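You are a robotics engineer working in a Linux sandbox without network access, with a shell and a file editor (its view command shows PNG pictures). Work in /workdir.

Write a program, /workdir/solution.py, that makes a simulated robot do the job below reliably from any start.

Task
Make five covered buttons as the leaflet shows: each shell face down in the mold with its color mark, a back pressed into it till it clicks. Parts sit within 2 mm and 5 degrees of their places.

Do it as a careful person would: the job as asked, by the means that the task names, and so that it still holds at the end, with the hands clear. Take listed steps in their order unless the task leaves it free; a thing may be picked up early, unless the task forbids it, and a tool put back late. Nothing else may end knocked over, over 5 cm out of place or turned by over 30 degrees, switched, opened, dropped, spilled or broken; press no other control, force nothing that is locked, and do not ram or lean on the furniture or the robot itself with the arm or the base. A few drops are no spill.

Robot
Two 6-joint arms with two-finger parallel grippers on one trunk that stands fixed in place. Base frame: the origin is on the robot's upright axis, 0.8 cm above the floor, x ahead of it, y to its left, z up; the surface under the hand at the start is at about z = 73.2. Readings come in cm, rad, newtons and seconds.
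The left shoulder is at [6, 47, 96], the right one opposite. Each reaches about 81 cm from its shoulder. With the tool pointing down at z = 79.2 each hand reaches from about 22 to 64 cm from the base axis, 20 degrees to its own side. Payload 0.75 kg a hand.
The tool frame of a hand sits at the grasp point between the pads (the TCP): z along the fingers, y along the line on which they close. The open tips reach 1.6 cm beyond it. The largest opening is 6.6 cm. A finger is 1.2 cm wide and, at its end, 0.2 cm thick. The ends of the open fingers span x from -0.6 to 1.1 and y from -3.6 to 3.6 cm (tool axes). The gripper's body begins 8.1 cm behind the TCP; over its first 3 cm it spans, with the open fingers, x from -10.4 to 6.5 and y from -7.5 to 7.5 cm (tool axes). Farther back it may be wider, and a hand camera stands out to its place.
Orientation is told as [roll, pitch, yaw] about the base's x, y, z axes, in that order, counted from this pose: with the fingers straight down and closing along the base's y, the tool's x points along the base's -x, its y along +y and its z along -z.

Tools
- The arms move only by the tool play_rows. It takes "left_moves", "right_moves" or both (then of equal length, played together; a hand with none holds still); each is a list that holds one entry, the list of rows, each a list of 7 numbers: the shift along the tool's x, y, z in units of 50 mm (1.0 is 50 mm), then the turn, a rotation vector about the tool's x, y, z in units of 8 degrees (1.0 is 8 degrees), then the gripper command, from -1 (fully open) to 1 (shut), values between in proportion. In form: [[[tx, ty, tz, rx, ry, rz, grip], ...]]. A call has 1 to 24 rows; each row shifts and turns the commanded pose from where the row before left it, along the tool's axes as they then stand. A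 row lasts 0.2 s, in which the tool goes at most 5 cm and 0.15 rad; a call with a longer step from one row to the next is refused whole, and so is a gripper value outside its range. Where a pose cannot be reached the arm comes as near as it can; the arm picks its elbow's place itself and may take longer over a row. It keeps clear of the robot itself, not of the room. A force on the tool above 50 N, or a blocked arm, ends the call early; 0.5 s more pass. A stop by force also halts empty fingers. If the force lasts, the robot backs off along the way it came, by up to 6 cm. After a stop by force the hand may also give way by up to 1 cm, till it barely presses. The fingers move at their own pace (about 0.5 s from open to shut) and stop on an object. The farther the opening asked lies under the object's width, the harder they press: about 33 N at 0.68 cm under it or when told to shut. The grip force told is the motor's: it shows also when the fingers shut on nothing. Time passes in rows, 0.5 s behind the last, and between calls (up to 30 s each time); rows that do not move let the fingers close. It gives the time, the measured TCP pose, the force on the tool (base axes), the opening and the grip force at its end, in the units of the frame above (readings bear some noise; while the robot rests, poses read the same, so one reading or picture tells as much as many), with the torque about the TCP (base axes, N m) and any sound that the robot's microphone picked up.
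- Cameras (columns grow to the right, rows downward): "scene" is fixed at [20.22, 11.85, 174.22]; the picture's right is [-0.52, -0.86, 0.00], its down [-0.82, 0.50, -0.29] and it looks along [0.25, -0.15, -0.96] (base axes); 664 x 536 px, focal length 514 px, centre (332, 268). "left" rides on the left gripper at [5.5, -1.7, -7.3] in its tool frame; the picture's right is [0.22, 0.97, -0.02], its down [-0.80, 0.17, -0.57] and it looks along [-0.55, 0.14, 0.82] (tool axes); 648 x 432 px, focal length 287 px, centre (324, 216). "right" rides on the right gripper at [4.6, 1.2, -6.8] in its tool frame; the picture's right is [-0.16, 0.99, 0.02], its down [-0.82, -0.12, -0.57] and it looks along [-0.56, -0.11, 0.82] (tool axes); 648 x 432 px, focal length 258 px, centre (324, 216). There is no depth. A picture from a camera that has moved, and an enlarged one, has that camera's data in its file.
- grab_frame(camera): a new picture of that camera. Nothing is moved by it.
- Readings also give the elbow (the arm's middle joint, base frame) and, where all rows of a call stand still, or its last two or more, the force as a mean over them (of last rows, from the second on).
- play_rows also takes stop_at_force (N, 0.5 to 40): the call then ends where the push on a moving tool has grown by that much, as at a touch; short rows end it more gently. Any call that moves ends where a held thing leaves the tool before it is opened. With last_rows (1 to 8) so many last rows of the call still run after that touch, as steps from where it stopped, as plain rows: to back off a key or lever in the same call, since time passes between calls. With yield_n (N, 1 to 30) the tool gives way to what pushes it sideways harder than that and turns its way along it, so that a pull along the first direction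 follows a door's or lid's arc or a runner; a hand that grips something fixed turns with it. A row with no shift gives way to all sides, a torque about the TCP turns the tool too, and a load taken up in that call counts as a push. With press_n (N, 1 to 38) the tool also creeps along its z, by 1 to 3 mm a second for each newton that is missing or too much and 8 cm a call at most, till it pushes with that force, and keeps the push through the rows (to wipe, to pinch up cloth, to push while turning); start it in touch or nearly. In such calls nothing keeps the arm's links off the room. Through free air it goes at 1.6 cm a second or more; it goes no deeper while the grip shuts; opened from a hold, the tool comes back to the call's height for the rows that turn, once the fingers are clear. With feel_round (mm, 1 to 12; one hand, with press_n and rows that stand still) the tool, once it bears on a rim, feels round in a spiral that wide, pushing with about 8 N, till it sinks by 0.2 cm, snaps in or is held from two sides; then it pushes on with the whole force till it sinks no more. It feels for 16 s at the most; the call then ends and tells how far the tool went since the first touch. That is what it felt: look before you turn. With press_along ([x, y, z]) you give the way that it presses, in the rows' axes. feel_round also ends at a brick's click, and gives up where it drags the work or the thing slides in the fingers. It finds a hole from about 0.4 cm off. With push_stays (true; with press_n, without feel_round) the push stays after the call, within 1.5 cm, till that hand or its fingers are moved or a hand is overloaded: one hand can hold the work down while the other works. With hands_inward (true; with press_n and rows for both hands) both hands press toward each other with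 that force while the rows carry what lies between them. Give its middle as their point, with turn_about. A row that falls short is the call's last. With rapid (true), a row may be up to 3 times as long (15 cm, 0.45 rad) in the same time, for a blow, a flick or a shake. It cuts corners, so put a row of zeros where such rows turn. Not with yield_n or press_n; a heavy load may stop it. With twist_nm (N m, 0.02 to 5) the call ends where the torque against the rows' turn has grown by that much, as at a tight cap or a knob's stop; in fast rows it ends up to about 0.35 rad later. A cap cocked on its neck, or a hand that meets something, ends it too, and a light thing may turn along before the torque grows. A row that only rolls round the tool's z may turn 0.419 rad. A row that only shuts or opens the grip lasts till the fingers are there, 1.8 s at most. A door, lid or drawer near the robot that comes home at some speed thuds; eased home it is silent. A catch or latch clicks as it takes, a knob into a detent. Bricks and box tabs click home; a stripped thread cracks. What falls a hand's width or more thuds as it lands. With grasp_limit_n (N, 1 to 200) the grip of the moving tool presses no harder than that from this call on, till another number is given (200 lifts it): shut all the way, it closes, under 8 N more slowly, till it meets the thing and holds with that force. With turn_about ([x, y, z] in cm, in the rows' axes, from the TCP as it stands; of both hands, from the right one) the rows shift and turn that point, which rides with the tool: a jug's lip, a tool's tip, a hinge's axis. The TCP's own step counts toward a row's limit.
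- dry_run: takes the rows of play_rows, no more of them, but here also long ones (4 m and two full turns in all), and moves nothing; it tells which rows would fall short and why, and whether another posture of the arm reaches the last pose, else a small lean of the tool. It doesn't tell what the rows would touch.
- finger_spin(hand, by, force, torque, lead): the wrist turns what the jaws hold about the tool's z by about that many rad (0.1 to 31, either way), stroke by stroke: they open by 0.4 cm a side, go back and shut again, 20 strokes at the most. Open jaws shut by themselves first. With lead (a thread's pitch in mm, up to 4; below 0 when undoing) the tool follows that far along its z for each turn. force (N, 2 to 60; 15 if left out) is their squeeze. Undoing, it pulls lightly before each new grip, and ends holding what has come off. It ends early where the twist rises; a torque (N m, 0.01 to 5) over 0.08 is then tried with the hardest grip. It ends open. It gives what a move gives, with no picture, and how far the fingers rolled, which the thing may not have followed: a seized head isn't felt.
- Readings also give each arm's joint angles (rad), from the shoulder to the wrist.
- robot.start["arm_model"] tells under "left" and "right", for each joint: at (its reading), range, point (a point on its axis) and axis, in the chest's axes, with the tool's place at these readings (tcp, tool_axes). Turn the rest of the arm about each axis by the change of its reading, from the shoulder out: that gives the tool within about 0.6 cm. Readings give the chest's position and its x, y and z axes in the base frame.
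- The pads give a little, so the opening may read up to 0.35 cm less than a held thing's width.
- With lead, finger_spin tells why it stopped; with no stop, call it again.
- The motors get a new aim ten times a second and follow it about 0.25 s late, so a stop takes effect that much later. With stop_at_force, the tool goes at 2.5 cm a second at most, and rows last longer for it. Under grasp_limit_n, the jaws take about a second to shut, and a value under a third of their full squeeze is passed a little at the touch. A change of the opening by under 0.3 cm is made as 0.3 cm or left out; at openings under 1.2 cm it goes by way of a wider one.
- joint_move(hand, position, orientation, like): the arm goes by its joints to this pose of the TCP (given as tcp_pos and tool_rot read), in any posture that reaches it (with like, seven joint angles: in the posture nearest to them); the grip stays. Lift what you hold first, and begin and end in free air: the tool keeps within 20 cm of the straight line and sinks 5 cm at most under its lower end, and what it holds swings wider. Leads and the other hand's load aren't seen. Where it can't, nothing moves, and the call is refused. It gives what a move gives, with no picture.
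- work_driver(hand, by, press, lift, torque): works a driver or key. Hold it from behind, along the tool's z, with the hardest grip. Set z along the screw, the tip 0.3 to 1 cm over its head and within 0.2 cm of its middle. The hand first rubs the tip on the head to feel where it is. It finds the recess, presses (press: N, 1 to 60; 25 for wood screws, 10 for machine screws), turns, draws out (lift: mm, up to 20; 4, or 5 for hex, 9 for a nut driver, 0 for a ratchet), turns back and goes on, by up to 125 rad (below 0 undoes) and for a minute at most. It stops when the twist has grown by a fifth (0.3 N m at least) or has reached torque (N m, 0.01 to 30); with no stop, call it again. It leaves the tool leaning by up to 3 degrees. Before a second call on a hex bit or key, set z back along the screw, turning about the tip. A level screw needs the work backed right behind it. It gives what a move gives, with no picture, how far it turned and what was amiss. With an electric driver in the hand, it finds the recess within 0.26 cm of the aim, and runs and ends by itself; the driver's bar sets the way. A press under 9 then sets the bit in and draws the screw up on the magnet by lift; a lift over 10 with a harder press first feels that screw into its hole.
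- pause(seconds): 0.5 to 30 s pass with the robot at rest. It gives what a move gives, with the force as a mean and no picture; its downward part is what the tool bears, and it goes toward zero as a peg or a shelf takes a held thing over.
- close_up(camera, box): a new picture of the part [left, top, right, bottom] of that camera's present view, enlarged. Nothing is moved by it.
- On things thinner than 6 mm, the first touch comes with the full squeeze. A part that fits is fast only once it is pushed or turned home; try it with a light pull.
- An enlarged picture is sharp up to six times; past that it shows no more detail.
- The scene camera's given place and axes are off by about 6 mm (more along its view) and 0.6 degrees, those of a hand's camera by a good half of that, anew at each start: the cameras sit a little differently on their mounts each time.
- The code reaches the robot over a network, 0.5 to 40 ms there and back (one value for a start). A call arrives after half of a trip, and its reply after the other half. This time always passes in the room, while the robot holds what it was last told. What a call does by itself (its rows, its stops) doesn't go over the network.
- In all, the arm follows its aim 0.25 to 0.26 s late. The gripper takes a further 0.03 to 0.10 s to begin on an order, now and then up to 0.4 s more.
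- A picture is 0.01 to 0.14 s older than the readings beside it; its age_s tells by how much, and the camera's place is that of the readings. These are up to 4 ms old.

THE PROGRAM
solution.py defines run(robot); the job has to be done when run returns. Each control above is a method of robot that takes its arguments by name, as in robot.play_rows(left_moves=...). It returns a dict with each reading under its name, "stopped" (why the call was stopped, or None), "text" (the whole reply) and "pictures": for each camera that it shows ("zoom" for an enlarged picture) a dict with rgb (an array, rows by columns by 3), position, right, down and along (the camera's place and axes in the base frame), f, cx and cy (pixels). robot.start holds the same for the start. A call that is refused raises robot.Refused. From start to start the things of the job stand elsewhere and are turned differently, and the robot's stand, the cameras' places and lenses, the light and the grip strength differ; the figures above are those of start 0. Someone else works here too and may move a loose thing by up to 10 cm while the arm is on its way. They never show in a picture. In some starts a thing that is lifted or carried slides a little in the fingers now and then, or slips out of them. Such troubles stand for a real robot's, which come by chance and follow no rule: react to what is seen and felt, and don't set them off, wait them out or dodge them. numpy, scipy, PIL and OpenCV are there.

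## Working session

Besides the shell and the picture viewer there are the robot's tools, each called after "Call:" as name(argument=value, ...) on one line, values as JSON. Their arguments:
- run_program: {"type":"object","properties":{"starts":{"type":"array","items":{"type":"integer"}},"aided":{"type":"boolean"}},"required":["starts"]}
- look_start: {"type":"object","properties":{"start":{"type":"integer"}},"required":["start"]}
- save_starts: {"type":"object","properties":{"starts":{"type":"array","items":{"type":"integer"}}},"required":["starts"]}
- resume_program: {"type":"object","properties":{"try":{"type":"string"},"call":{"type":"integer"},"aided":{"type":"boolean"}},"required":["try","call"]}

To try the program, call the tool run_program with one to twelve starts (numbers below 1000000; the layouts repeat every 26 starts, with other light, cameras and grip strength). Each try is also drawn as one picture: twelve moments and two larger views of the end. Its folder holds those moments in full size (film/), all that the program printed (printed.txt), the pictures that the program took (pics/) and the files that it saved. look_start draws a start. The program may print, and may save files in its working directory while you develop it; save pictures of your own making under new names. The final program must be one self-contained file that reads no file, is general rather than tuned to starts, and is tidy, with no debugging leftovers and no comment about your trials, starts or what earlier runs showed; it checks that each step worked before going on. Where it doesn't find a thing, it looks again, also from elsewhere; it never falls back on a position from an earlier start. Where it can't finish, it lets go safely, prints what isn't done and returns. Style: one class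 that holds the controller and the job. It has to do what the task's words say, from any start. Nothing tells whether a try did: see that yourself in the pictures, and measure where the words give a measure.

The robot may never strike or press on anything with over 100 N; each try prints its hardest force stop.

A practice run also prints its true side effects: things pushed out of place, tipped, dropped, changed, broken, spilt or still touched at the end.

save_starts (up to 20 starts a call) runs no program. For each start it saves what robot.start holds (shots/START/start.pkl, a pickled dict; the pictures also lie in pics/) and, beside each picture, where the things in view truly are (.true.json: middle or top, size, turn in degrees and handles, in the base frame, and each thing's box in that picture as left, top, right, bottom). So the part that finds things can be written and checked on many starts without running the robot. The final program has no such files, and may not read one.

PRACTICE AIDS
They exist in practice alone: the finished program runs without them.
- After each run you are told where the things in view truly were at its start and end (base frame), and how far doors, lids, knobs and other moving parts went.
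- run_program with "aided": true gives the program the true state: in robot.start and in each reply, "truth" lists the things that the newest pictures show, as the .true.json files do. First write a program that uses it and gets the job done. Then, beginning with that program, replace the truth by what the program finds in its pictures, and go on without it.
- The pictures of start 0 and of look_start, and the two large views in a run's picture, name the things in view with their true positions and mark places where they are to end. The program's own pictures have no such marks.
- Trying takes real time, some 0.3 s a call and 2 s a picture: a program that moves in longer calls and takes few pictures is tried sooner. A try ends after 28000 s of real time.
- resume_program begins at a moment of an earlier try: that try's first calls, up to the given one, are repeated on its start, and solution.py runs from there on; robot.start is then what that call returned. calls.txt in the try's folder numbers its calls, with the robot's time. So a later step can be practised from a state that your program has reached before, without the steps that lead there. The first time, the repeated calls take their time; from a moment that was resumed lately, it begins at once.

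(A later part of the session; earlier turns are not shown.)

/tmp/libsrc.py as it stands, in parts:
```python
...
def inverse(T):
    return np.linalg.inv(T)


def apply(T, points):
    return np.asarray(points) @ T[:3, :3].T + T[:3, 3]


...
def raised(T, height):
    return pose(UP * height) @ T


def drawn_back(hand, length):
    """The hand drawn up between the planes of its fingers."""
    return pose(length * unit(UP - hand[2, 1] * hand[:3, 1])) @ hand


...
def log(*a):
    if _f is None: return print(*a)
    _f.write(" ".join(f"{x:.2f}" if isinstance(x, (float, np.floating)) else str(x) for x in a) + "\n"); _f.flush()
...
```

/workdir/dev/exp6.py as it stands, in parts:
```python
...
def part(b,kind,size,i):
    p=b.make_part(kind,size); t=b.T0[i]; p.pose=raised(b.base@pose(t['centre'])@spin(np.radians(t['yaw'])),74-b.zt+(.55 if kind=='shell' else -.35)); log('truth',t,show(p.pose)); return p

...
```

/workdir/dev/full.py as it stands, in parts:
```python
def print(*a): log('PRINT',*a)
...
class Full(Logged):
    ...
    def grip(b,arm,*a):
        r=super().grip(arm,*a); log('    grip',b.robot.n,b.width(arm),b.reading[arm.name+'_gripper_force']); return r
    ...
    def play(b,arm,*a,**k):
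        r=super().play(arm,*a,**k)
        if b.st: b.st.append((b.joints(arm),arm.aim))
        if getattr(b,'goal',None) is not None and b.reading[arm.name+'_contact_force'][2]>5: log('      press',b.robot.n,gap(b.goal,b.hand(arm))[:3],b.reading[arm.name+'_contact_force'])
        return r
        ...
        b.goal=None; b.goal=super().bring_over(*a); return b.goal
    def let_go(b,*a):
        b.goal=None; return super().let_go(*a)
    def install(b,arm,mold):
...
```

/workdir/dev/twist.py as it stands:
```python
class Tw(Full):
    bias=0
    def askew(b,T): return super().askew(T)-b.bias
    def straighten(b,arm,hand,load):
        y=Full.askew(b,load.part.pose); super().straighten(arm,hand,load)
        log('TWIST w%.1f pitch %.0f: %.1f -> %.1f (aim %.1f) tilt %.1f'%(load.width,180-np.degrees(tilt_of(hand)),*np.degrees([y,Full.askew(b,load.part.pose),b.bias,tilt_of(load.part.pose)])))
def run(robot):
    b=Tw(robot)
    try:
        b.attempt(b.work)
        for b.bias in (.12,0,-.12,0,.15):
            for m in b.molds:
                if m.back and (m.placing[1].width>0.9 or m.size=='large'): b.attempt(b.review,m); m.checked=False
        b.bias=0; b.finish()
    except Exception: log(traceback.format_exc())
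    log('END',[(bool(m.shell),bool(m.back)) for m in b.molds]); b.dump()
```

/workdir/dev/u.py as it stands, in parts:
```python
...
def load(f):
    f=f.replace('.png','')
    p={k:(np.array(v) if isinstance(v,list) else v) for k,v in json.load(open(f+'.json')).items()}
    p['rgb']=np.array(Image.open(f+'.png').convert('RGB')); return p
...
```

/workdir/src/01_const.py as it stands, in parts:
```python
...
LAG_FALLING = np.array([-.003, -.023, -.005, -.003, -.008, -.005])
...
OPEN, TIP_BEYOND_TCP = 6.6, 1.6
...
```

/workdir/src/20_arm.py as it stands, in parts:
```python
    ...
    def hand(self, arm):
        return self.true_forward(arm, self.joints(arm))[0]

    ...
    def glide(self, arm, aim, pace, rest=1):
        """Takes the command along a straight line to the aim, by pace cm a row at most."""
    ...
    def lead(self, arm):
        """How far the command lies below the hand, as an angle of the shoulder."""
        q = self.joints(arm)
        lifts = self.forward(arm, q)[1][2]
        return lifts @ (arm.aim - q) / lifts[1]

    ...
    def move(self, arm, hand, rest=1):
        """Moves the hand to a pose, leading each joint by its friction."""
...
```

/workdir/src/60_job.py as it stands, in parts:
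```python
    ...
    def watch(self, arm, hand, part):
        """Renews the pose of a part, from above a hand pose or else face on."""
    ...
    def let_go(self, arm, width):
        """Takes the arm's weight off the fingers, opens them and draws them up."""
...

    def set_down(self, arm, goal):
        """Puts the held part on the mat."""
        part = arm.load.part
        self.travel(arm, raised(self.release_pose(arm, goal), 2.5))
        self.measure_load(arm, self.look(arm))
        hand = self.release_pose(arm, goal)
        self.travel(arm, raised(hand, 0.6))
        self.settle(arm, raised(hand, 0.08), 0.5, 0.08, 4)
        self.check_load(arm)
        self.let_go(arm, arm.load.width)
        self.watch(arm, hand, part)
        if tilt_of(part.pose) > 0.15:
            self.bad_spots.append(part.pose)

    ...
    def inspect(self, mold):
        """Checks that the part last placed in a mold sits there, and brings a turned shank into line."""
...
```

Call:
resume_program(try="063_start275", call=285, aided=true)

```text
start 275: the program ran to its end; ended at 299 s after 1 calls; force stops 1, the hardest at 135 N; side effects: none; picture: runs/066_start275/film.png
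truly, at the start (base frame, cm): mold block middle [55.4, 4.1, 74.9], turned -86.0 degrees; button shell middle [59.1, 32.8, 75.7], turned -86.0 degrees; button shell middle [50.9, 24.1, 75.7], turned -86.0 degrees; button shell middle [68.0, 28.7, 75.7], turned -86.0 degrees; button shell middle [50.5, 32.9, 75.7], turned -91.0 degrees; button shell middle [59.7, 24.8, 75.7], turned -86.0 degrees; small button back middle [48.5, -14.4, 74.1], turned 166.0 degrees; medium button back middle [54.3, -29.4, 75.1], turned 178.0 degrees; large button back middle [66.0, -30.2, 75.1], turned 56.0 degrees; medium button back middle [55.8, -16.0, 75.1], turned -76.0 degrees; small button back middle [53.4, -25.6, 75.1], turned 134.0 degrees; backs board middle [63.9, -21.2, 74.0], turned -86.0 degrees; shell board middle [58.8, 31.0, 74.4], turned -86.0 degrees
truly, at the end (base frame, cm): mold block middle [49.4, 5.0, 74.9], turned -115.0 degrees; button shell middle [54.4, 14.1, 76.1], turned -131.0 degrees; button shell middle [50.9, 24.1, 75.7], turned -86.0 degrees; button shell middle [68.0, 28.7, 75.7], turned -86.0 degrees; button shell middle [50.5, 32.9, 75.7], turned -91.0 degrees; button shell middle [60.9, -17.9, 76.2], turned 117.0 degrees; small button back middle [54.4, 14.1, 76.9], turned -113.0 degrees; medium button back middle [54.3, -29.4, 75.1], turned 178.0 degrees; large button back middle [66.0, -30.2, 75.1], turned 56.0 degrees; medium button back middle [55.8, -16.0, 75.1], turned -76.0 degrees; small button back middle [61.1, -17.3, 75.7], turned -48.0 degrees; backs board middle [63.9, -21.2, 74.0], turned -86.0 degrees; button leaflet middle [89.8, 9.3, 86.1], turned -87.0 degrees; shell board middle [58.8, 31.0, 74.4], turned -86.0 degrees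; folded yellow t-shirt middle [55.1, 59.8, 76.6], turned -84.0 degrees; folded yellow t-shirt middle [56.0, 60.3, 74.5], turned -87.0 degrees
2.41 2.4 [57.21, -6.49, 79.49] [3.1, 3.1, 2.4] stopped in row 1 (right hand): the force on the tool passed its limit at 135 N (the readings are from after the stop); the commanded pose is now the measured one
```

```bash
cd /workdir && head -3 solution.py && cp solution_v056.py solution.py && diff -r src src_v056 | grep -c "^[<>]"; ls runs | tail -4; grep -n "let_go\|self.grip(" src/*.py; cat dev/tail.py
```

```text
STEPS=(2.41,)
def run(robot):
    for w in STEPS:
45
063_start99
064_start275
065_start275
066_start275
src/60_job.py:87:            self.grip(arm, 0, 3)
src/60_job.py:93:        self.let_go(arm, max(plan.width, self.width(arm) - 0.5))
src/60_job.py:131:    def let_go(self, arm, width):
src/60_job.py:136:        self.grip(arm, width + 1.2)
src/60_job.py:150:        self.let_go(arm, arm.load.width)
src/60_job.py:177:        self.let_go(arm, load.width)
src/60_job.py:250:                self.grip(arm, load.width - squeeze)
src/60_job.py:253:        self.let_go(arm, load.width)
src/60_job.py:266:        self.let_go(arm, load.width)


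import pickle, time, traceback
np.set_printoptions(precision=2, suppress=True, linewidth=170)
_f = open("log.txt", "w") if __name__ != "lib" else None
def log(*a):
    if _f is None: return print(*a)
    _f.write(" ".join(f"{x:.2f}" if isinstance(x, (float, np.floating)) else str(x) for x in a) + "\n"); _f.flush()
def ori(p, yaw=0, pitch=0, roll=0):
    return pose(p) @ spin(np.radians(yaw)) @ pose(turn=(0, -np.radians(pitch), 0)) @ pose(turn=(np.radians(roll), 0, 0)) @ DOWN
def show(T): return f"{T[:3,3]} yaw {np.degrees(yaw_of(T)):.1f} tilt {np.degrees(tilt_of(T)):.1f}"
class Tap:
    def __init__(s, robot): s._r = robot; s.n = 0; s.start = robot.start; s.Refused = robot.Refused; s.truth = robot.start.get("truth")
    def __getattr__(s, name):
        def f(**k):
            r = getattr(s._r, name)(**k); s.n += 1
            s.truth = r.get("truth", s.truth)
            extra = [l for l in r["text"].split("\n") if name == "play_rows" and l.split(":")[0] not in s.start and "allow" not in l and "mean force" not in l and "stops so far" not in l]
            if r["stopped"] or extra: log("  !! call", s.n, r["stopped"], [e for e in extra if e != r["stopped"]])
            return r
        return f
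class Logged(ButtonMaker):
    def __init__(s, robot):
        s.views = {}
        super().__init__(Tap(robot))
    def keep(s, arm, v):
        v.n = s.robot.n
        s.views[v.n] = dict(pose=v.pose.copy(), f=v.f, centre=v.centre, arm=arm.name, width=s.width(arm), eye=arm.eye.copy(), truth=s.robot.truth)
    def look(s, arm):
        pred = s.hand(arm) @ arm.eye
        v = super().look(arm); v.sure = v.registered; s.keep(arm, v); g = gap(pred, v.pose)
        if not v.sure or norm(g[:3]) > .12: log("  look", v.n, arm.name, "sure", v.sure, g[:3], np.degrees(g[3:]))
        return v
    def zoom(s, arm, wide, c, r):
        v = super().zoom(arm, wide, c, r)
        s.keep(arm, v)
        return v
    def dump(s): pickle.dump(dict(views=s.views, base=s.base, arms=s.arms, start={k: v for k, v in s.robot.start.items()}), open("views.pkl", "wb"))
```

```bash
cd /workdir && for f in runs/063_*/log.txt runs/059_*/log.txt runs/060_start281/log.txt; do echo $f; grep "route.*back.*rest=False" $f | sed 's/.*route [0-9]* //' | uniq | cut -c1-100; done | head -70
```

```text
runs/063_start249/log.txt
small back mold11.2 -> plan(left 1.4 w0.5 pitch15 skew0 z0.35 rest=False)
small back mold-11.2 -> plan(right 28.7 w1.2 pitch25 skew0 z0.42 rest=False)
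medium back mold6.2 -> plan(left 2.2 w0.5 pitch20 skew0 z0.39 rest=False)
medium back mold-6.2 -> plan(right 30.5 w1.2 pitch40 skew0 z0.51 rest=False)
large back mold0.0 -> plan(left 4.6 w0.5 pitch35 skew0 z0.48 rest=False)
runs/063_start255/log.txt
small back mold11.2 -> plan(left 2.2 w0.5 pitch25 skew0 z0.42 rest=False)
small back mold-11.2 -> plan(right 4.0 w0.5 pitch25 skew0 z0.42 rest=False)
medium back mold6.2 -> plan(left 4.0 w0.5 pitch35 skew0 z0.48 rest=False)
medium back mold-6.2 -> plan(right 6.9 w0.5 pitch45 skew0 z0.53 rest=False)
large back mold0.0 -> plan(right 32.5 w1.2 pitch-25 skew0 z0.42 rest=False)
large back mold0.0 -> plan(right 28.5 w1.2 pitch35 skew0 z0.48 rest=False)
runs/063_start275/log.txt
small back mold11.2 -> plan(left 1.4 w0.5 pitch15 skew0 z0.35 rest=False)
small back mold-11.2 -> plan(right 28.9 w1.2 pitch25 skew0 z0.42 rest=False)
small back mold-11.2 -> plan(right 27.9 w1.2 pitch30 skew0 z0.45 rest=False)
medium back mold6.2 -> plan(left 2.6 w0.5 pitch15 skew0 z0.35 rest=False)
medium back mold-6.2 -> plan(right 1.4 w0.5 pitch20 skew0 z0.39 rest=False)
large back mold0.0 -> plan(right 3.3 w0.5 pitch35 skew0 z0.48 rest=False)
runs/063_start281/log.txt
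small back mold11.2 -> plan(left 2.2 w0.5 pitch25 skew0 z0.42 rest=False)
small back mold-11.2 -> plan(right 3.9 w0.5 pitch25 skew0 z0.42 rest=False)
medium back mold6.2 -> plan(left 4.0 w0.5 pitch35 skew0 z0.48 rest=False)
medium back mold-6.2 -> plan(right 6.0 w0.5 pitch40 skew0 z0.51 rest=False)
large back mold0.0 -> plan(right 32.3 w1.2 pitch-25 skew0 z0.42 rest=False)
runs/063_start85/log.txt
small back mold11.2 -> plan(left 1.7 w0.5 pitch20 skew0 z0.39 rest=False)
small back mold-11.2 -> plan(right 2.9 w0.5 pitch25 skew0 z0.42 rest=False)
medium back mold6.2 -> plan(left 3.0 w0.5 pitch25 skew0 z0.42 rest=False)
medium back mold-6.2 -> plan(right 21.3 w0.5 pitch45 skew32 z0.53 rest=False)
large back mold0.0 -> plan(left 6.4 w0.5 pitch40 skew0 z0.51 rest=False)
large back mold0.0 -> plan(left 14.9 w0.5 pitch45 skew0 z0.53 rest=False)
runs/063_start99/log.txt
small back mold11.2 -> plan(left 2.2 w0.5 pitch25 skew0 z0.42 rest=False)
small back mold-11.2 -> plan(right 4.1 w0.5 pitch25 skew0 z0.42 rest=False)
medium back mold6.2 -> plan(left 4.0 w0.5 pitch35 skew0 z0.48 rest=False)
medium back mold-6.2 -> plan(right 6.3 w0.5 pitch40 skew0 z0.51 rest=False)
large back mold0.0 -> plan(right 32.5 w1.2 pitch-25 skew0 z0.42 rest=False)
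large back mold0.0 -> plan(right 30.8 w1.2 pitch30 skew0 z0.45 rest=False)
runs/059_start275/log.txt
small back mold11.2 -> plan(left 1.4 w0.5 pitch15 skew0 z0.35 rest=False)
small back mold-11.2 -> plan(right 28.9 w1.2 pitch25 skew0 z0.42 rest=False)
medium back mold6.2 -> plan(left 2.1 w0.5 pitch20 skew0 z0.39 rest=False)
medium back mold-6.2 -> plan(right 30.6 w1.2 pitch40 skew0 z0.51 rest=False)
large back mold0.0 -> plan(left 4.7 w0.5 pitch35 skew0 z0.48 rest=False)
runs/059_start281/log.txt
small back mold11.2 -> plan(left 2.2 w0.5 pitch25 skew0 z0.42 rest=False)
small back mold-11.2 -> plan(right 3.9 w0.5 pitch25 skew0 z0.42 rest=False)
medium back mold6.2 -> plan(left 4.1 w0.5 pitch35 skew0 z0.48 rest=False)
medium back mold-6.2 -> plan(right 6.0 w0.5 pitch40 skew0 z0.51 rest=False)
medium back mold-6.2 -> plan(right 26.9 w1.2 pitch25 skew0 z0.42 rest=False)
large back mold0.0 -> plan(right 32.4 w1.2 pitch-25 skew0 z0.42 rest=False)
runs/060_start281/log.txt
small back mold11.2 -> plan(left 2.2 w0.5 pitch25 skew0 z0.42 rest=False)
small back mold-11.2 -> plan(right 4.0 w0.5 pitch25 skew0 z0.42 rest=False)
medium back mold6.2 -> plan(left 4.1 w0.5 pitch35 skew0 z0.48 rest=False)
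medium back mold-6.2 -> plan(right 6.0 w0.5 pitch40 skew0 z0.51 rest=False)
large back mold0.0 -> plan(right 32.4 w1.2 pitch-25 skew0 z0.42 rest=False)
```

```bash
cd /workdir && python3 - <<'EOF'
p='src/60_job.py'; s=open(p).read()
old=s[s.index("    def let_go(self"):s.index("    def set_down(self")]
new='''    def let_go(self, arm, width, within_rim=False):
        """Takes the arm's weight off the fingers, opens them and draws them up.
        Within a shell's rim they open only a little until they have risen, lest their tips strike it."""
        aim = arm.aim.copy()
        aim[1] += min(0, arm.sag + 0.6 * LAG_FALLING[1] - self.lead(arm))
        self.glide(arm, aim, 1.5, rest=0)
        self.grip(arm, width + (0.35 if within_rim else 1.2))
        arm.load, hand = None, self.hand(arm)
        if within_rim:
            self.move(arm, raised(hand, 0.4), rest=0)
            self.grip(arm, width + 1.2, 1)
        self.move(arm, drawn_back(hand, 1.6 + 3 * abs(hand[2, 1])), rest=0)
        arm.opening = OPEN

'''
s=s.replace(old,new)
a="""        self.let_go(arm, load.width)
        self.watch(arm, hand, part)
"""; assert s.count(a)==1
s=s.replace(a,"""        self.let_go(arm, load.width, within_rim=True)
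        self.watch(arm, hand, part)
""")
a="""        self.let_go(arm, load.width)
        self.inspect(mold)
"""; assert s.count(a)==1
s=s.replace(a,"""        self.let_go(arm, load.width, within_rim=part.kind == "back")
        self.inspect(mold)
""")
open(p,'w').write(s)
s=open('dev/full.py').read()
s=s.replace("""    def let_go(b,*a):
        b.goal=None; return super().let_go(*a)""","""    def let_go(b,*a,**k):
        b.goal=None; b.tr=[b.hand(a[0])]; r=super().let_go(*a,**k)
        if k.get('within_rim'): log('  RELEASE w%.1f'%a[1],*[np.r_[apply(inverse(b.tr[0]),T[:3,3])[1],T[2,3]-b.tr[0][2,3]] for T in b.tr[1:]])
        b.tr=None; return r""")
s=s.replace("        if b.st: b.st.append","        if getattr(b,'tr',None): b.tr.append(b.hand(arm))\n        if b.st: b.st.append")
open('dev/full.py','w').write(s)
s=open('dev/twist.py').read()
s=s.replace("m.size=='large'","m.along==-11.2").replace("(.12,0,-.12,0,.15)","(.12,0,-.12)")
open('dev/twist.py','w').write(s)
EOF
sh dev/build.sh "dev/full.py dev/twist.py"
```

```text
(no output)
```

Call:
run_program(starts=[275,249,15,223,47,59], aided=true)

```text
start 275: the program ran to its end; ended at 689 s after 683 calls; force stops 0; side effects: none; picture: runs/067_start275/film.png
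truly, at the start (base frame, cm): mold block middle [55.4, 4.1, 74.9], turned -86.0 degrees; button shell middle [59.1, 32.8, 75.7], turned -86.0 degrees; button shell middle [50.9, 24.1, 75.7], turned -86.0 degrees; button shell middle [68.0, 28.7, 75.7], turned -86.0 degrees; button shell middle [50.5, 32.9, 75.7], turned -91.0 degrees; button shell middle [59.7, 24.8, 75.7], turned -86.0 degrees; small button back middle [48.5, -14.4, 74.1], turned 166.0 degrees; medium button back middle [54.3, -29.4, 75.1], turned 178.0 degrees; large button back middle [66.0, -30.2, 75.1], turned 56.0 degrees; medium button back middle [55.8, -16.0, 75.1], turned -76.0 degrees; small button back middle [53.4, -25.6, 75.1], turned 134.0 degrees; backs board middle [63.9, -21.2, 74.0], turned -86.0 degrees; shell board middle [58.8, 31.0, 74.4], turned -86.0 degrees
truly, at the end (base frame, cm): mold block middle [55.5, 4.2, 74.9], turned -85.0 degrees; button shell middle [55.3, 14.7, 76.1], turned -92.0 degrees; button shell middle [55.7, 9.9, 76.1], turned -115.0 degrees; button shell middle [56.3, 4.3, 76.1], turned -102.0 degrees; button shell middle [56.8, -1.5, 76.1], turned 145.0 degrees; button shell middle [65.8, -7.3, 74.8], turned 92.0 degrees; small button back middle [55.3, 14.7, 76.9], turned -83.0 degrees; medium button back middle [56.8, -1.5, 76.9], turned 95.0 degrees; large button back middle [56.3, 4.3, 76.9], turned 98.0 degrees; medium button back middle [55.7, 9.9, 76.9], turned -83.0 degrees; small button back middle [65.4, -7.8, 74.3], turned -128.0 degrees; shell board middle [58.8, 31.0, 74.4], turned -86.0 degrees; folded yellow t-shirt middle [55.1, 59.8, 76.6], turned -84.0 degrees; folded yellow t-shirt middle [56.0, 60.3, 74.5], turned -87.0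 degrees; backs board middle [63.9, -21.2, 74.0], turned -86.0 degrees

start 249: the program ran to its end; ended at 727 s after 752 calls; force stops 0; side effects: none; picture: runs/067_start249/film.png
truly, at the start (base frame, cm): mold block middle [55.4, 4.1, 74.9], turned -86.0 degrees; button shell middle [59.1, 32.8, 75.7], turned -86.0 degrees; button shell middle [50.9, 24.1, 75.7], turned -86.0 degrees; button shell middle [68.0, 28.7, 75.7], turned -86.0 degrees; button shell middle [50.5, 32.9, 75.7], turned -91.0 degrees; button shell middle [59.7, 24.8, 75.7], turned -86.0 degrees; small button back middle [48.5, -14.4, 74.1], turned 166.0 degrees; medium button back middle [54.3, -29.4, 75.1], turned 178.0 degrees; large button back middle [66.0, -30.2, 75.1], turned 56.0 degrees; medium button back middle [55.8, -16.0, 75.1], turned -76.0 degrees; small button back middle [53.4, -25.6, 75.1], turned 134.0 degrees; shell board middle [58.8, 31.0, 74.4], turned -86.0 degrees
truly, at the end (base frame, cm): mold block middle [55.5, 4.2, 74.9], turned -85.0 degrees; button shell middle [55.3, 14.6, 76.1], turned -93.0 degrees; button shell middle [55.7, 10.0, 76.1], turned -98.0 degrees; button shell middle [56.2, 4.3, 76.1], turned -103.0 degrees; button shell middle [56.7, -1.4, 76.1], turned 142.0 degrees; button shell middle [57.1, -6.1, 76.1], turned -178.0 degrees; small button back middle [55.3, 14.6, 76.9], turned -85.0 degrees; medium button back middle [56.7, -1.4, 76.9], turned 95.0 degrees; large button back middle [56.2, 4.3, 76.9], turned 95.0 degrees; medium button back middle [55.7, 10.0, 76.9], turned -85.0 degrees; small button back middle [57.1, -6.1, 76.9], turned 95.0 degrees; shell board middle [58.8, 31.0, 74.4], turned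 -86.0 degrees; folded yellow t-shirt middle [55.1, 59.8, 76.6], turned -84.0 degrees; folded yellow t-shirt middle [56.0, 60.3, 74.5], turned -87.0 degrees; backs board middle [63.9, -21.2, 74.0], turned -86.0 degrees

start 15: the program ran to its end; ended at 796 s after 837 calls; force stops 1, the hardest at 50 N; side effects: none; picture: runs/067_start15/film.png
truly, at the start (base frame, cm): mold block middle [55.4, 4.1, 74.9], turned -86.0 degrees; button shell middle [59.1, 32.8, 75.7], turned -86.0 degrees; button shell middle [50.9, 24.1, 75.7], turned -86.0 degrees; button shell middle [68.0, 28.7, 75.7], turned -86.0 degrees; button shell middle [50.5, 32.9, 75.7], turned -91.0 degrees; button shell middle [59.7, 24.8, 75.7], turned -86.0 degrees; small button back middle [48.5, -14.4, 74.1], turned 166.0 degrees; medium button back middle [54.3, -29.4, 75.1], turned 178.0 degrees; large button back middle [66.0, -30.2, 75.1], turned 56.0 degrees; medium button back middle [55.8, -16.0, 75.1], turned -76.0 degrees; small button back middle [53.4, -25.6, 75.1], turned 134.0 degrees; shell board middle [58.8, 31.0, 74.4], turned -86.0 degrees
truly, at the end (base frame, cm): mold block middle [55.4, 4.2, 74.9], turned -85.0 degrees; button shell middle [55.4, 14.6, 76.1], turned -107.0 degrees; button shell middle [55.7, 10.0, 76.1], turned -81.0 degrees; button shell middle [56.2, 4.2, 76.1], turned -102.0 degrees; button shell middle [56.6, -1.6, 76.1], turned 177.0 degrees; button shell middle [57.1, -6.2, 76.1], turned -118.0 degrees; small button back middle [55.4, 14.6, 76.9], turned -87.0 degrees; medium button back middle [56.6, -1.6, 76.9], turned 94.0 degrees; large button back middle [56.2, 4.2, 76.9], turned 95.0 degrees; medium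 button back middle [55.7, 10.0, 76.9], turned -86.0 degrees; small button back middle [57.1, -6.2, 76.9], turned 92.0 degrees; shell board middle [58.8, 31.0, 74.4], turned -86.0 degrees; folded yellow t-shirt middle [55.1, 59.8, 76.6], turned -84.0 degrees; folded yellow t-shirt middle [56.0, 60.3, 74.5], turned -87.0 degrees; backs board middle [63.9, -21.2, 74.0], turned -86.0 degrees

start 223: the program ran to its end; ended at 688 s after 713 calls; force stops 0; side effects: none; picture: runs/067_start223/film.png
truly, at the start (base frame, cm): mold block middle [55.4, 4.1, 74.9], turned -86.0 degrees; button shell middle [59.1, 32.8, 75.7], turned -86.0 degrees; button shell middle [50.9, 24.1, 75.7], turned -86.0 degrees; button shell middle [68.0, 28.7, 75.7], turned -86.0 degrees; button shell middle [50.5, 32.9, 75.7], turned -91.0 degrees; button shell middle [59.7, 24.8, 75.7], turned -86.0 degrees; small button back middle [48.5, -14.4, 74.1], turned 166.0 degrees; medium button back middle [54.3, -29.4, 75.1], turned 178.0 degrees; large button back middle [66.0, -30.2, 75.1], turned 56.0 degrees; medium button back middle [55.8, -16.0, 75.1], turned -76.0 degrees; small button back middle [53.4, -25.6, 75.1], turned 134.0 degrees; shell board middle [58.8, 31.0, 74.4], turned -86.0 degrees; backs board middle [63.9, -21.2, 74.0], turned -86.0 degrees
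truly, at the end (base frame, cm): mold block middle [55.4, 4.1, 74.9], turned -86.0 degrees; button shell middle [55.3, 14.6, 76.1], turned -125.0 degrees; button shell middle [55.8, 9.9, 76.1], turned -76.0 degrees; button shell middle [56.1, 4.2, 76.1], turned -90.0 degrees; button shell middle [56.6, -1.6, 76.1], turned 138.0 degrees; button shell middle [57.0, -6.2, 76.1], turned -124.0 degrees; small button back middle [55.3, 14.6, 76.9], turned -85.0 degrees; medium button back middle [56.6, -1.6, 76.9], turned 94.0 degrees; large button back middle [56.1, 4.2, 76.9], turned 94.0 degrees; medium button back middle [55.8, 9.9, 76.9], turned -86.0 degrees; small button back middle [57.0, -6.2, 76.9], turned 94.0 degrees; shell board middle [58.8, 31.0, 74.4], turned -86.0 degrees; folded yellow t-shirt middle [55.1, 59.8, 76.6], turned -84.0 degrees; folded yellow t-shirt middle [56.0, 60.3, 74.5], turned -87.0 degrees; backs board middle [63.9, -21.2, 74.0], turned -86.0 degrees

start 47: the program ran to its end; ended at 874 s after 874 calls; force stops 0; side effects: none; picture: runs/067_start47/film.png
truly, at the start (base frame, cm): mold block middle [55.6, -3.4, 76.3], turned -82.0 degrees; button shell middle [57.4, 25.5, 77.0], turned -82.0 degrees; button shell middle [50.8, 16.3, 77.0], turned -82.0 degrees; button shell middle [65.5, 21.7, 77.0], turned -82.0 degrees; button shell middle [49.6, 24.4, 77.0], turned -82.0 degrees; button shell middle [58.6, 17.4, 77.0], turned -82.0 degrees; small button back middle [55.8, -28.5, 76.4], turned -106.0 degrees; medium button back middle [72.7, -36.9, 76.4], turned 29.0 degrees; large button back middle [55.6, -36.1, 76.4], turned -67.0 degrees; medium button back middle [65.0, -38.6, 76.4],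 turned -81.0 degrees; small button back middle [56.0, -20.1, 76.4], turned 94.0 degrees; shell board middle [57.3, 23.7, 75.7], turned -82.0 degrees
truly, at the end (base frame, cm): mold block middle [55.5, -3.4, 76.3], turned -82.0 degrees; button shell middle [54.7, 7.2, 77.5], turned -82.0 degrees; button shell middle [55.4, 2.5, 77.5], turned -50.0 degrees; button shell middle [56.3, -3.3, 77.5], turned -77.0 degrees; button shell middle [57.1, -9.1, 77.5], turned -122.0 degrees; button shell middle [57.7, -13.8, 77.5], turned -117.0 degrees; small button back middle [57.7, -13.8, 78.3], turned -82.0 degrees; medium button back middle [57.1, -9.1, 78.3], turned -81.0 degrees; large button back middle [56.3, -3.3, 78.3], turned -83.0 degrees; medium button back middle [55.4, 2.5, 78.3], turned 99.0 degrees; small button back middle [54.7, 7.2, 78.3], turned 98.0 degrees; folded yellow t-shirt middle [51.7, 52.2, 78.0], turned -81.0 degrees; folded yellow t-shirt middle [52.7, 52.7, 75.9], turned -83.0 degrees; shell board middle [57.3, 23.7, 75.7], turned -82.0 degrees; backs board middle [66.1, -29.3, 75.4], turned -88.0 degrees

start 59: the program ran to its end; ended at 618 s after 624 calls; force stops 0; side effects: none; picture: runs/067_start59/film.png
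truly, at the start (base frame, cm): mold block middle [54.1, 0.1, 74.6], turned -88.0 degrees; button shell middle [58.8, 28.7, 75.2], turned -88.0 degrees; button shell middle [50.7, 20.0, 75.2], turned -88.0 degrees; button shell middle [67.1, 24.0, 75.2], turned -88.0 degrees; button shell middle [50.4, 28.3, 75.2], turned -88.0 degrees; button shell middle [59.2, 20.4, 75.2], turned -88.0 degrees; small button back middle [55.9, -33.4, 74.8], turned -138.0 degrees; medium button back middle [74.9, -29.1, 73.8], turned -34.0 degrees; large button back middle [49.7, -36.0, 74.8], turned 167.0 degrees; medium button back middle [48.7, -27.3, 74.6], turned 101.0 degrees; small button back middle [46.7, -19.7, 73.8], turned -159.0 degrees; backs board middle [60.8, -26.2, 73.7], turned -88.0 degrees
truly, at the end (base frame, cm): mold block middle [54.2, 0.1, 74.6], turned -88.0 degrees; button shell middle [54.5, 10.5, 75.8], turned -95.0 degrees; button shell middle [54.7, 5.9, 75.8], turned -118.0 degrees; button shell middle [55.0, 0.1, 75.8], turned -107.0 degrees; button shell middle [55.2, -5.6, 75.8], turned -128.0 degrees; button shell middle [55.3, -10.3, 75.8], turned -145.0 degrees; small button back middle [55.3, -10.3, 76.6], turned -89.0 degrees; medium button back middle [55.2, -5.6, 76.6], turned 92.0 degrees; large button back middle [55.0, 0.1, 76.6], turned -87.0 degrees; medium button back middle [54.7, 5.9, 76.6], turned 93.0 degrees; small button back middle [54.5, 10.5, 76.6], turned -87.0 degrees; shell board middle [58.5, 26.8, 73.9], turned -88.0 degrees; folded yellow t-shirt middle [55.7, 55.7, 76.3], turned -86.0 degrees; backs board middle [60.8, -26.2, 73.7], turned -88.0 degrees; folded yellow t-shirt middle [56.7, 56.2, 74.2], turned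 -89.0 degrees
```

```bash
cd /workdir && cp solution_v056.py solution.py; grep -n "PRINT\|!! call\|TWIST\|RELEASE" runs/067_start275/log.txt | cut -c1-200; echo; grep -n -B14 -A8 "passed its limit" runs/067_start15/log.txt | cut -c1-170
```

```text
177:  !! call 211 None ['heard: snap']
182:  RELEASE w0.5 [-0.    0.02] [0.01 0.02] [-0.23  0.01] [-0.3   0.07] [-0.05  1.26]
208:  !! call 252 None ['heard: snap']
211:  !! call 256 None ['heard: thud']
214:  RELEASE w1.2 [0.02 0.01] [0.25 0.47] [0.12 0.4 ] [0.03 0.36] [0.2 1.7]
221:PRINT Trying again: a small back is not where it was
297:  !! call 392 None ['heard: snap']
302:  RELEASE w0.5 [0.07 0.12] [0.11 0.18] [0.   0.66] [-0.05  0.9 ] [0.03 1.05]
328:  !! call 432 None ['heard: snap']
333:  RELEASE w1.2 [0.01 0.02] [-0.02  0.04] [-0.16  0.05] [-0.2   0.08] [-0.25  0.91]
393:  !! call 531 None ['heard: snap']
398:  RELEASE w0.5 [0.01 0.  ] [-0.03  0.07] [-0.2   0.12] [-0.28  0.13] [-0.43  0.95]
426:  RELEASE w1.2 [-0.04  0.03] [-0.1   0.03] [-0.2  -0.11] [-0.25 -0.1 ] [-0.02  3.22]
428:TWIST w1.2 pitch 40: 1.4 -> 7.0 (aim 6.9) tilt 0.0
441:PRINT Giving up: a small back is not where it was
453:  !! call 589 stopped in row 2 (right hand): the held thing left the tool; the commanded pose is now the measured one []
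458:  RELEASE w1.2 [ 0.   -0.01] [-0.09 -0.  ] [-0.08  0.77] [-0.21  0.72] [-0.15  1.74]
460:TWIST w1.2 pitch 40: 6.8 -> 1.6 (aim 0.0) tilt 0.0
473:PRINT Giving up: a small back is not where it was
485:  !! call 624 stopped in row 2 (right hand): the held thing left the tool; the commanded pose is now the measured one []
490:  RELEASE w1.2 [-0.01  0.01] [-0.05  0.01] [-0.21  0.07] [-0.33  0.06] [-0.04  1.78]
492:TWIST w1.2 pitch 40: 1.5 -> -6.5 (aim -6.9) tilt 0.0
505:PRINT Giving up: a small back is not where it was
521:  RELEASE w1.2 [0. 0.] [-0.05 -0.  ] [-0.11  0.24] [-0.24  0.22] [-0.04  1.51]
523:TWIST w1.2 pitch 40: -6.7 -> -1.7 (aim 0.0) tilt 0.0
536:PRINT Giving up: a small back is not where it was
537:PRINT Not done: a small button has clicked, but was not seen to sit straight in its mold.

370-    settle 479 2 [-0.06 -0.02 -0.05] Fz 3.80
371-    settle 482 3 [0.04 0.05 0.1 ] Fz 3.20
372-    grip 483 1.10 32.30
373-press_back n=483 t=474 cpu=53 right mold-6.2
374-    fit_block 487 (v487) 0.25 -> ([55.68 -0.02  2.7 ] yaw 0.1 tilt 0.0 0.54)
375-    fit_block 488 (v487 v488) 0.08 -> ([55.66 -0.02  2.7 ] yaw 0.1 tilt 0.0 0.56)
376-    fit_block 488 (v488) 0.08 -> ([55.65 -0.02  2.71] yaw 0.2 tilt 0.0 0.59)
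377-    held 489 True [0.61 0.61 0.61] [0.02 0.08 0.12] [-0.  2. -0.] [55.46 -5.75  5.28] yaw -89.6 tilt 2.7 true [55.22 -5.4 ] d3.0 yaw 93 tilt 3
378-    stays 491 True block 0.55 [ 0.    0.01 -0.02]
379-    settle 492 1 [0.02 0.03 0.03] Fz 2.60
380-      press 494 [0.01 0.02 0.25] [-2.2, -2.1, 6.3]
381-    settle 494 2 [0.01 0.02 0.03] Fz 6.30
382-      press 495 [ 0.   -0.06  0.14] [0.0, 0.5, 8.3]
383-      press 496 [ 0.   -0.09  0.06] [0.4, 0.9, 14.3]
384:  !! call 497 stopped in row 2 (right hand): the force on the tool passed its limit at 50 N (the readings are from after the stop); the commanded pose is now the meas
385-  look 500 right sure True [-0.06 -0.06  0.09] [0.05 0.04 0.14]
386-    fit_block 500 (v500) 0.25 -> ([55.63 -0.02  2.73] yaw 0.2 tilt 0.0 0.54)
387-    fit_block 501 (v500 v501) 0.08 -> ([55.63 -0.02  2.73] yaw 0.2 tilt 0.0 0.56)
388-    fit_block 501 (v501) 0.08 -> ([55.62 -0.02  2.74] yaw 0.2 tilt 0.0 0.58)
389-    held 502 True [0.25 0.64 0.32] [ 0.01  0.06 -0.19] [-4.  0. -0.] [55.64 -6.07  6.73] yaw -90.1 tilt 3.5 true [55.39 -5.71] d3.0 yaw 90 tilt 4
390-  look 504 right sure False [-0.02  0.   -0.01] [0.02 0.   0.01]
391-    stays 504 True block 0.58 [ 0.02 -0.02  0.02]
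392-    settle 506 2 [ 0.05 -0.01  0.04] Fz 4.10
```

```bash
cd /workdir && python3 - <<'EOF'
import re,glob,numpy as np
np.set_printoptions(precision=2,suppress=True,linewidth=150)
for w in ('w0','w1'):
    R=[]
    for f in glob.glob('runs/067_*/log.txt'):
        for l in open(f):
            if 'RELEASE '+w in l: R.append([list(map(float,x.split())) for x in re.findall(r'\[(.*?)\]',l)])
    R=np.array([r for r in R if len(r)==5]); print(w,len(R))
    for k,n in enumerate(('lateral','z')):
        print(n); print(np.percentile(R[:,:,k],[0,10,50,90,100],axis=0))
EOF
```

```text
w0 29
lateral
[[-0.07 -0.13 -0.37 -0.36 -0.47]
 [-0.01 -0.06 -0.24 -0.28 -0.27]
 [ 0.01  0.   -0.07 -0.06  0.03]
 [ 0.07  0.11  0.31  0.3   0.29]
 [ 0.17  0.22  0.43  0.46  0.38]]
z
[[-0.05 -0.31 -0.04 -0.05  0.44]
 [-0.02 -0.07  0.02  0.09  0.94]
 [ 0.    0.01  0.23  0.35  1.26]
 [ 0.12  0.13  0.91  0.93  1.59]
 [ 0.29  0.19  1.73  1.95  1.77]]
w1 48
lateral
[[-0.06 -0.13 -0.33 -0.45 -0.35]
 [-0.03 -0.07 -0.19 -0.25 -0.21]
 [ 0.   -0.01 -0.05 -0.07 -0.04]
 [ 0.07  0.08  0.13  0.13  0.19]
 [ 0.23  0.26  0.32  0.32  0.24]]
z
[[-0.06 -0.17 -0.22 -0.24  0.65]
 [-0.02 -0.07 -0.02 -0.06  0.97]
 [ 0.01  0.02  0.24  0.22  1.53]
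 [ 0.24  0.24  0.81  0.83  2.24]
 [ 0.59  0.61  2.6   2.53  3.38]]
```

```bash
cd /workdir && grep -h "route\|grip " runs/055_start249/log.txt | sed -n 1,6p | cut -c1-120; echo; python3 - <<'EOF'
import re,glob
from collections import Counter
C=Counter()
for f in sorted(glob.glob('runs/0[2-6]*/log.txt')):
    w=None; press=False
    for l in open(f):
        m=re.search(r'route \d+ (\w+) (\w+) .*plan\(\w+ \S+ w(\S+)',l)
        if m: w=(m[2],'end' if 0.9<float(m[3])<1.5 else 'side' if float(m[3])<.9 else 'rim'); press=False
        if l.startswith('press_back'): C[w,'press']+=1; press=True
        if '!! call' in l and 'passed its limit' in l: C[w,'stop']+=1; print(f,w,press,re.search(r'at \d+ N',l)[0])
        if '!! call' in l and 'thud' in l and press: C[w,'thud']+=1; print(f,w,'thud',l[:110].strip())
print(C)
EOF
grep -h "SEATED.*back" runs/0[0-3]*/log.txt | awk '{for(i=1;i<=NF;i++) if($i=="yaw"){y=$(i+1); if(y<0)y=-y; if(y>20&&y<160) n++; m++}} END{print n" of "m" clicked backs were over 20 deg out of line"}'; cat src/45_search.py | sed -n 1,150p; cat src/15_init.py
```

```text
    route 51 medium back mold-6.2 -> plan(right 30.3 w1.2 pitch40 skew0 z0.51 rest=False)
    grip 63 1.12 21.80
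    grip 89 2.42 0.00
    route 95 medium back mold-6.2 -> plan(right 30.4 w1.2 pitch40 skew0 z0.51 rest=False)
    grip 111 1.12 21.60
    grip 132 2.42 0.00

runs/021_start68/log.txt ('back', 'end') True at 50 N
runs/029_start5/log.txt ('back', 'side') False at 50 N
runs/046_start16/log.txt ('back', 'side') True at 50 N
runs/055_start249/log.txt ('back', 'end') True at 66 N
runs/063_start275/log.txt ('back', 'end') True at 135 N
runs/063_start275/log.txt ('back', 'end') thud !! call 286 stopped in row 1 (right hand): the force on the tool passed its limit at 135 N (the readings are
runs/067_start15/log.txt ('back', 'end') True at 50 N
runs/067_start275/log.txt ('back', 'end') thud !! call 256 None ['heard: thud']
Counter({(('back', 'side'), 'press'): 450, (('back', 'end'), 'press'): 59, (('back', 'end'), 'stop'): 4, (('back', 'side'), 'stop'): 2, (('back', 'end'), 'thud'): 2})
240 of 240 clicked backs were over 20 deg out of line

    # ------------------------------------------------------------------ finding the things

    def make_part(self, kind, size, overturned=False):
        """The model of a shell or a back. That of an overturned one has its z axis out of the plain face."""
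        r = SHELL_RADIUS[size] - 0.3 * (kind == "back")
        if overturned:
            rings = body = detail = dome_rings(r) if kind == "shell" else underside_rings(r)
            turns, foot, top = [0], DOME_FOOT if kind == "shell" else DISC_HEIGHT, 0
        elif kind == "shell":
            body, detail = shell_rings(r), pleats_shape(r)
            rings = np.vstack([body, ring(0.62 * r, -SHELL_DEPTH)])
            turns, foot, top = np.arange(3) * 2 * np.pi / 39, SHELL_HEIGHT, 0
        else:
            rings, body, detail = back_rings(r), back_rings(r), shank_shape()
            turns, foot, top = np.arange(10) * np.pi / 10, DISC_HEIGHT, SHANK[2]
        rings, body, detail = (placed(shape, scale=self.scale) for shape in (rings, body, detail))
        return Record(kind=kind, size=size, name=f"{size} {kind}", pose=None, colour=None, turns=turns,
                      overturned=overturned, by_rim=overturned or kind == "shell",
                      rings=rings, body=body, detail=detail, shape=np.vstack([body, detail]),
                      radius=r * self.scale, foot=foot * self.scale, top=top * self.scale)

    def mold_pose(self, mold):
        return self.block @ pose((0, mold.along * self.scale, 0))

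    def seat(self, mold, kind):
        """Where a shell or a back ends up."""
        height = SHELL_HEIGHT - MOLD_DEPTH - (kind == "back") * (SHELL_DEPTH - DISC_HEIGHT)
        return raised(self.mold_pose(mold), height * self.scale)

    def mold_shape(self, mold):
        """The edges of a mold with what it now holds."""
        radius, content = SHELL_RADIUS[mold.size], mold.back or mold.shell
        inside = placed(mold_inside(radius), scale=self.scale)
        if content:
            inside = placed(content.body, inverse(self.mold_pose(mold)) @ self.seat(mold, content.kind))
        return np.vstack([placed(mold_outside(radius), scale=self.scale), inside])

    def block_shape(self, origin=0):
        return np.vstack([placed(self.mold_shape(mold), pose((0, (mold.along - origin) * self.scale, 0)))
                          for mold in self.molds])

    def fit_block(self, views, T, doubt):
        T = pose((*T[:2, 3], MOLD_TOP * self.scale)) @ spin(yaw_of(T))
        reach = doubt * views[-1].f / (views[-1].pose[2, 3] + 3)
        return self.fit(views, self.block_shape(), T, [doubt, doubt, doubt, 1e-4, 1e-4, doubt / 10], reach)

    def spot_block(self, view, scales):
        """The row of rings in a picture that is most like the molds: its pose and scale, or None."""
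        top, rings = self.top_view(view), []
        for (size, radius), scale in product(SHELL_RADIUS.items(), scales):
            below = pose((*view.pose[:2, 3], MOLD_TOP * scale))
            matches = self.matches(top, ring((radius + MOLD_WALL) * scale, 0), below, 0.1)
            rings += [(size, T[:3, 3], score) for T, score in matches[:6] if score > 0.4]
        rows, own = [(None, 1.3)], [[(at, score) for size, at, score in rings if size == m.size] for m in self.molds]
        for (a, mine), (b, others) in combinations(zip(self.molds, own), 2):
            for (first, _), (second, _) in product(mine, others):
                left = (first - second) / (a.along - b.along)
                if min(scales) - 0.04 < norm(left) < max(scales) + 0.04 and left @ self.base[:3, 1] > 0:
                    middle = first - a.along * left
                    score = sum(max([score - norm(at - middle - mold.along * left) ** 2 for at, score in seen] + [0])
                                for mold, seen in zip(self.molds, own))
                    rows.append(((pose(middle) @ spin(np.arctan2(-left[0], left[1])), norm(left)), score))
        return best_of(rows)[0]

    def track_block(self, arm, mold=None):
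        """Renews the block's pose from the hand's camera, finest about a mold. Gives the picture, or None."""
        view = self.mask_load(arm, self.look(arm))
        T, share = self.fit_block([view], self.block, 0.25)
        if share < SURE:
            row = self.spot_block(view, [self.scale])
            T, share = best_of([(T, share), self.fit_block([view], row[0] if row else T, 0.4)])
        if mold and share > 0.5 * SURE:
            close = self.mask_load(arm, self.zoom(arm, view, apply(T, (0, mold.along * self.scale, 0)), 4.5))
            T, share = self.fit_block([view, close], T, 0.08)[0], max(share, self.fit_block([close], T, 0.08)[1])
        if share < 0.7 * SURE:
            return None
        self.block = T
        return view

    def survey(self, arms, near):
        """Takes the cameras from one viewpoint over the table to the next, the nearest to a pose first."""
        nearest = min(arms, key=lambda arm: apart(self.base @ pose(arm.points[1]), near))
        places = [(nearest, pose(near[:3, 3]) @ spin(yaw_of(self.home)))]
        places += [(arm, self.home @ pose((x, arm.side * y, 0)) @ spin(arm.side * np.radians(yaw)))
                   for arm in arms for x, y, yaw in VIEWPOINTS]
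        for arm, place in sorted(places, key=lambda entry: apart(entry[1], near)):
            arm.opening = OPEN
            if self.face(arm, place @ pose((-4, 0, 1.5 - place[2, 3])), 26):
                yield arm

    def face(self, arm, place, distance):
        """Takes the hand's camera to where it shows a place clear of the fingers. False if it cannot."""
        sight = DOWN @ pose(-apply(arm.eye @ pose(turn=(arm.half_view - 0.2, 0, 0)), distance * UP))
        hands = np.array([place @ spin(yaw) @ pose(turn=(0, -pitch, 0)) @ sight
                          for yaw, pitch in product(np.linspace(-1.4, 1.4, 15), np.linspace(-0.2, 0.7, 10))])
        cost = self.strain(arm, hands) + 8 * hands[:, 2, 2] - 4 * hands[:, :3, 1] @ place[:3, 1]
        if cost.min() < np.inf:
            self.travel(arm, hands[cost.argmin()])
        return cost.min() < np.inf

    def find_block(self):
        """Looks for the block and measures it with both cameras, which also makes the arms count the
        mat's cells alike."""
        self.home = self.base @ pose((50, 0, MAT_HEIGHT + MOLD_TOP))
        for arm in self.survey(self.arms, self.home @ pose((0, 3, 0))):
            row = self.spot_block(self.look(arm), [0.93, 1.0, 1.07])
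            if row is None:
                continue
            self.block, self.scale = row
            other = self.other(arm)
            theirs, own = self.measure_block(other), self.measure_block(arm)
            if theirs is None or own is None:
                continue
            if apart(own, self.block) < 1 and abs(theirs[2, 3] / own[2, 3] - 1) < 0.01:
                other.error[6:8] += CELL * np.round(gap(theirs, own)[:2] / CELL)
                self.block, self.home, self.scale = own, own, (theirs[2, 3] + own[2, 3]) / 2 / MOLD_TOP
                return
        raise Mishap("the mold block is not to be found")

    def measure_block(self, arm):
        """Looks at the arm's half of the block, for the things' scale and the marks. Gives its pose, or None."""
        middle = (-1.5, arm.side * MOLDS[0][1] / 2, 0)
        self.face(arm, self.block @ pose(middle), 23)
        view = self.look(arm)
        T = (self.spot_block(view, [self.scale]) or [self.block])[0]
        close, eye = self.zoom(arm, view, apply(T, middle), 7), view.pose[:3, 3]
        for views, doubt in (([view], 0.5), ([view], 0.3), ([view, close], 0.2), ([view, close], 0.1)):
            T, share = best_of(self.fit_block(views, T, doubt) for _ in range(3))
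            growth = eye[2] / (eye[2] - T[2, 3] + MOLD_TOP * self.scale)
            T, self.scale = pose((growth - 1) * (T[:3, 3] - eye)) @ T, self.scale * growth
        for mold in self.molds:
            if mold.along * arm.side >= 0:
                mold.mark = self.colour(view, apply(T, ring(0.3, 0)[:, 0] + (MARK + (0, mold.along, 0)) * self.scale))
        return T if share > 0.8 * SURE else None

    def refind_block(self):
        """Looks for the block with a free hand after it has been moved."""
        for arm in self.survey([arm for arm in self.arms if not arm.load], self.block):
            if self.track_block(arm):
                return
        raise Mishap("the mold block is not to be found")

    @staticmethod
    def shades(view, points):
        """The logarithms of the red, green and blue at these points."""
        pixels = project(view, points)[None].astype(np.float32)
        return np.log(cv2.remap(view.rgb, pixels, None, cv2.INTER_LINEAR, borderMode=cv2.BORDER_REPLICATE)[0] + 10.0)

    def colour(self, view, points):
    def __init__(self, robot):
        self.robot, self.reading, self.clicked = robot, robot.start, False
        self.random, self.scale = np.random.default_rng(0), 1.0
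        self.base, self.arms, self.block, self.home = None, [], None, None
        self.molds = [Record(size=size, along=along, mark=None, shell=None, back=None, placing=None, checked=False)
                      for size, along in MOLDS]
        self.mishaps = 0
        self.loose, self.bad_spots, self.disturbed, self.last_seen = [], [], False, None
```

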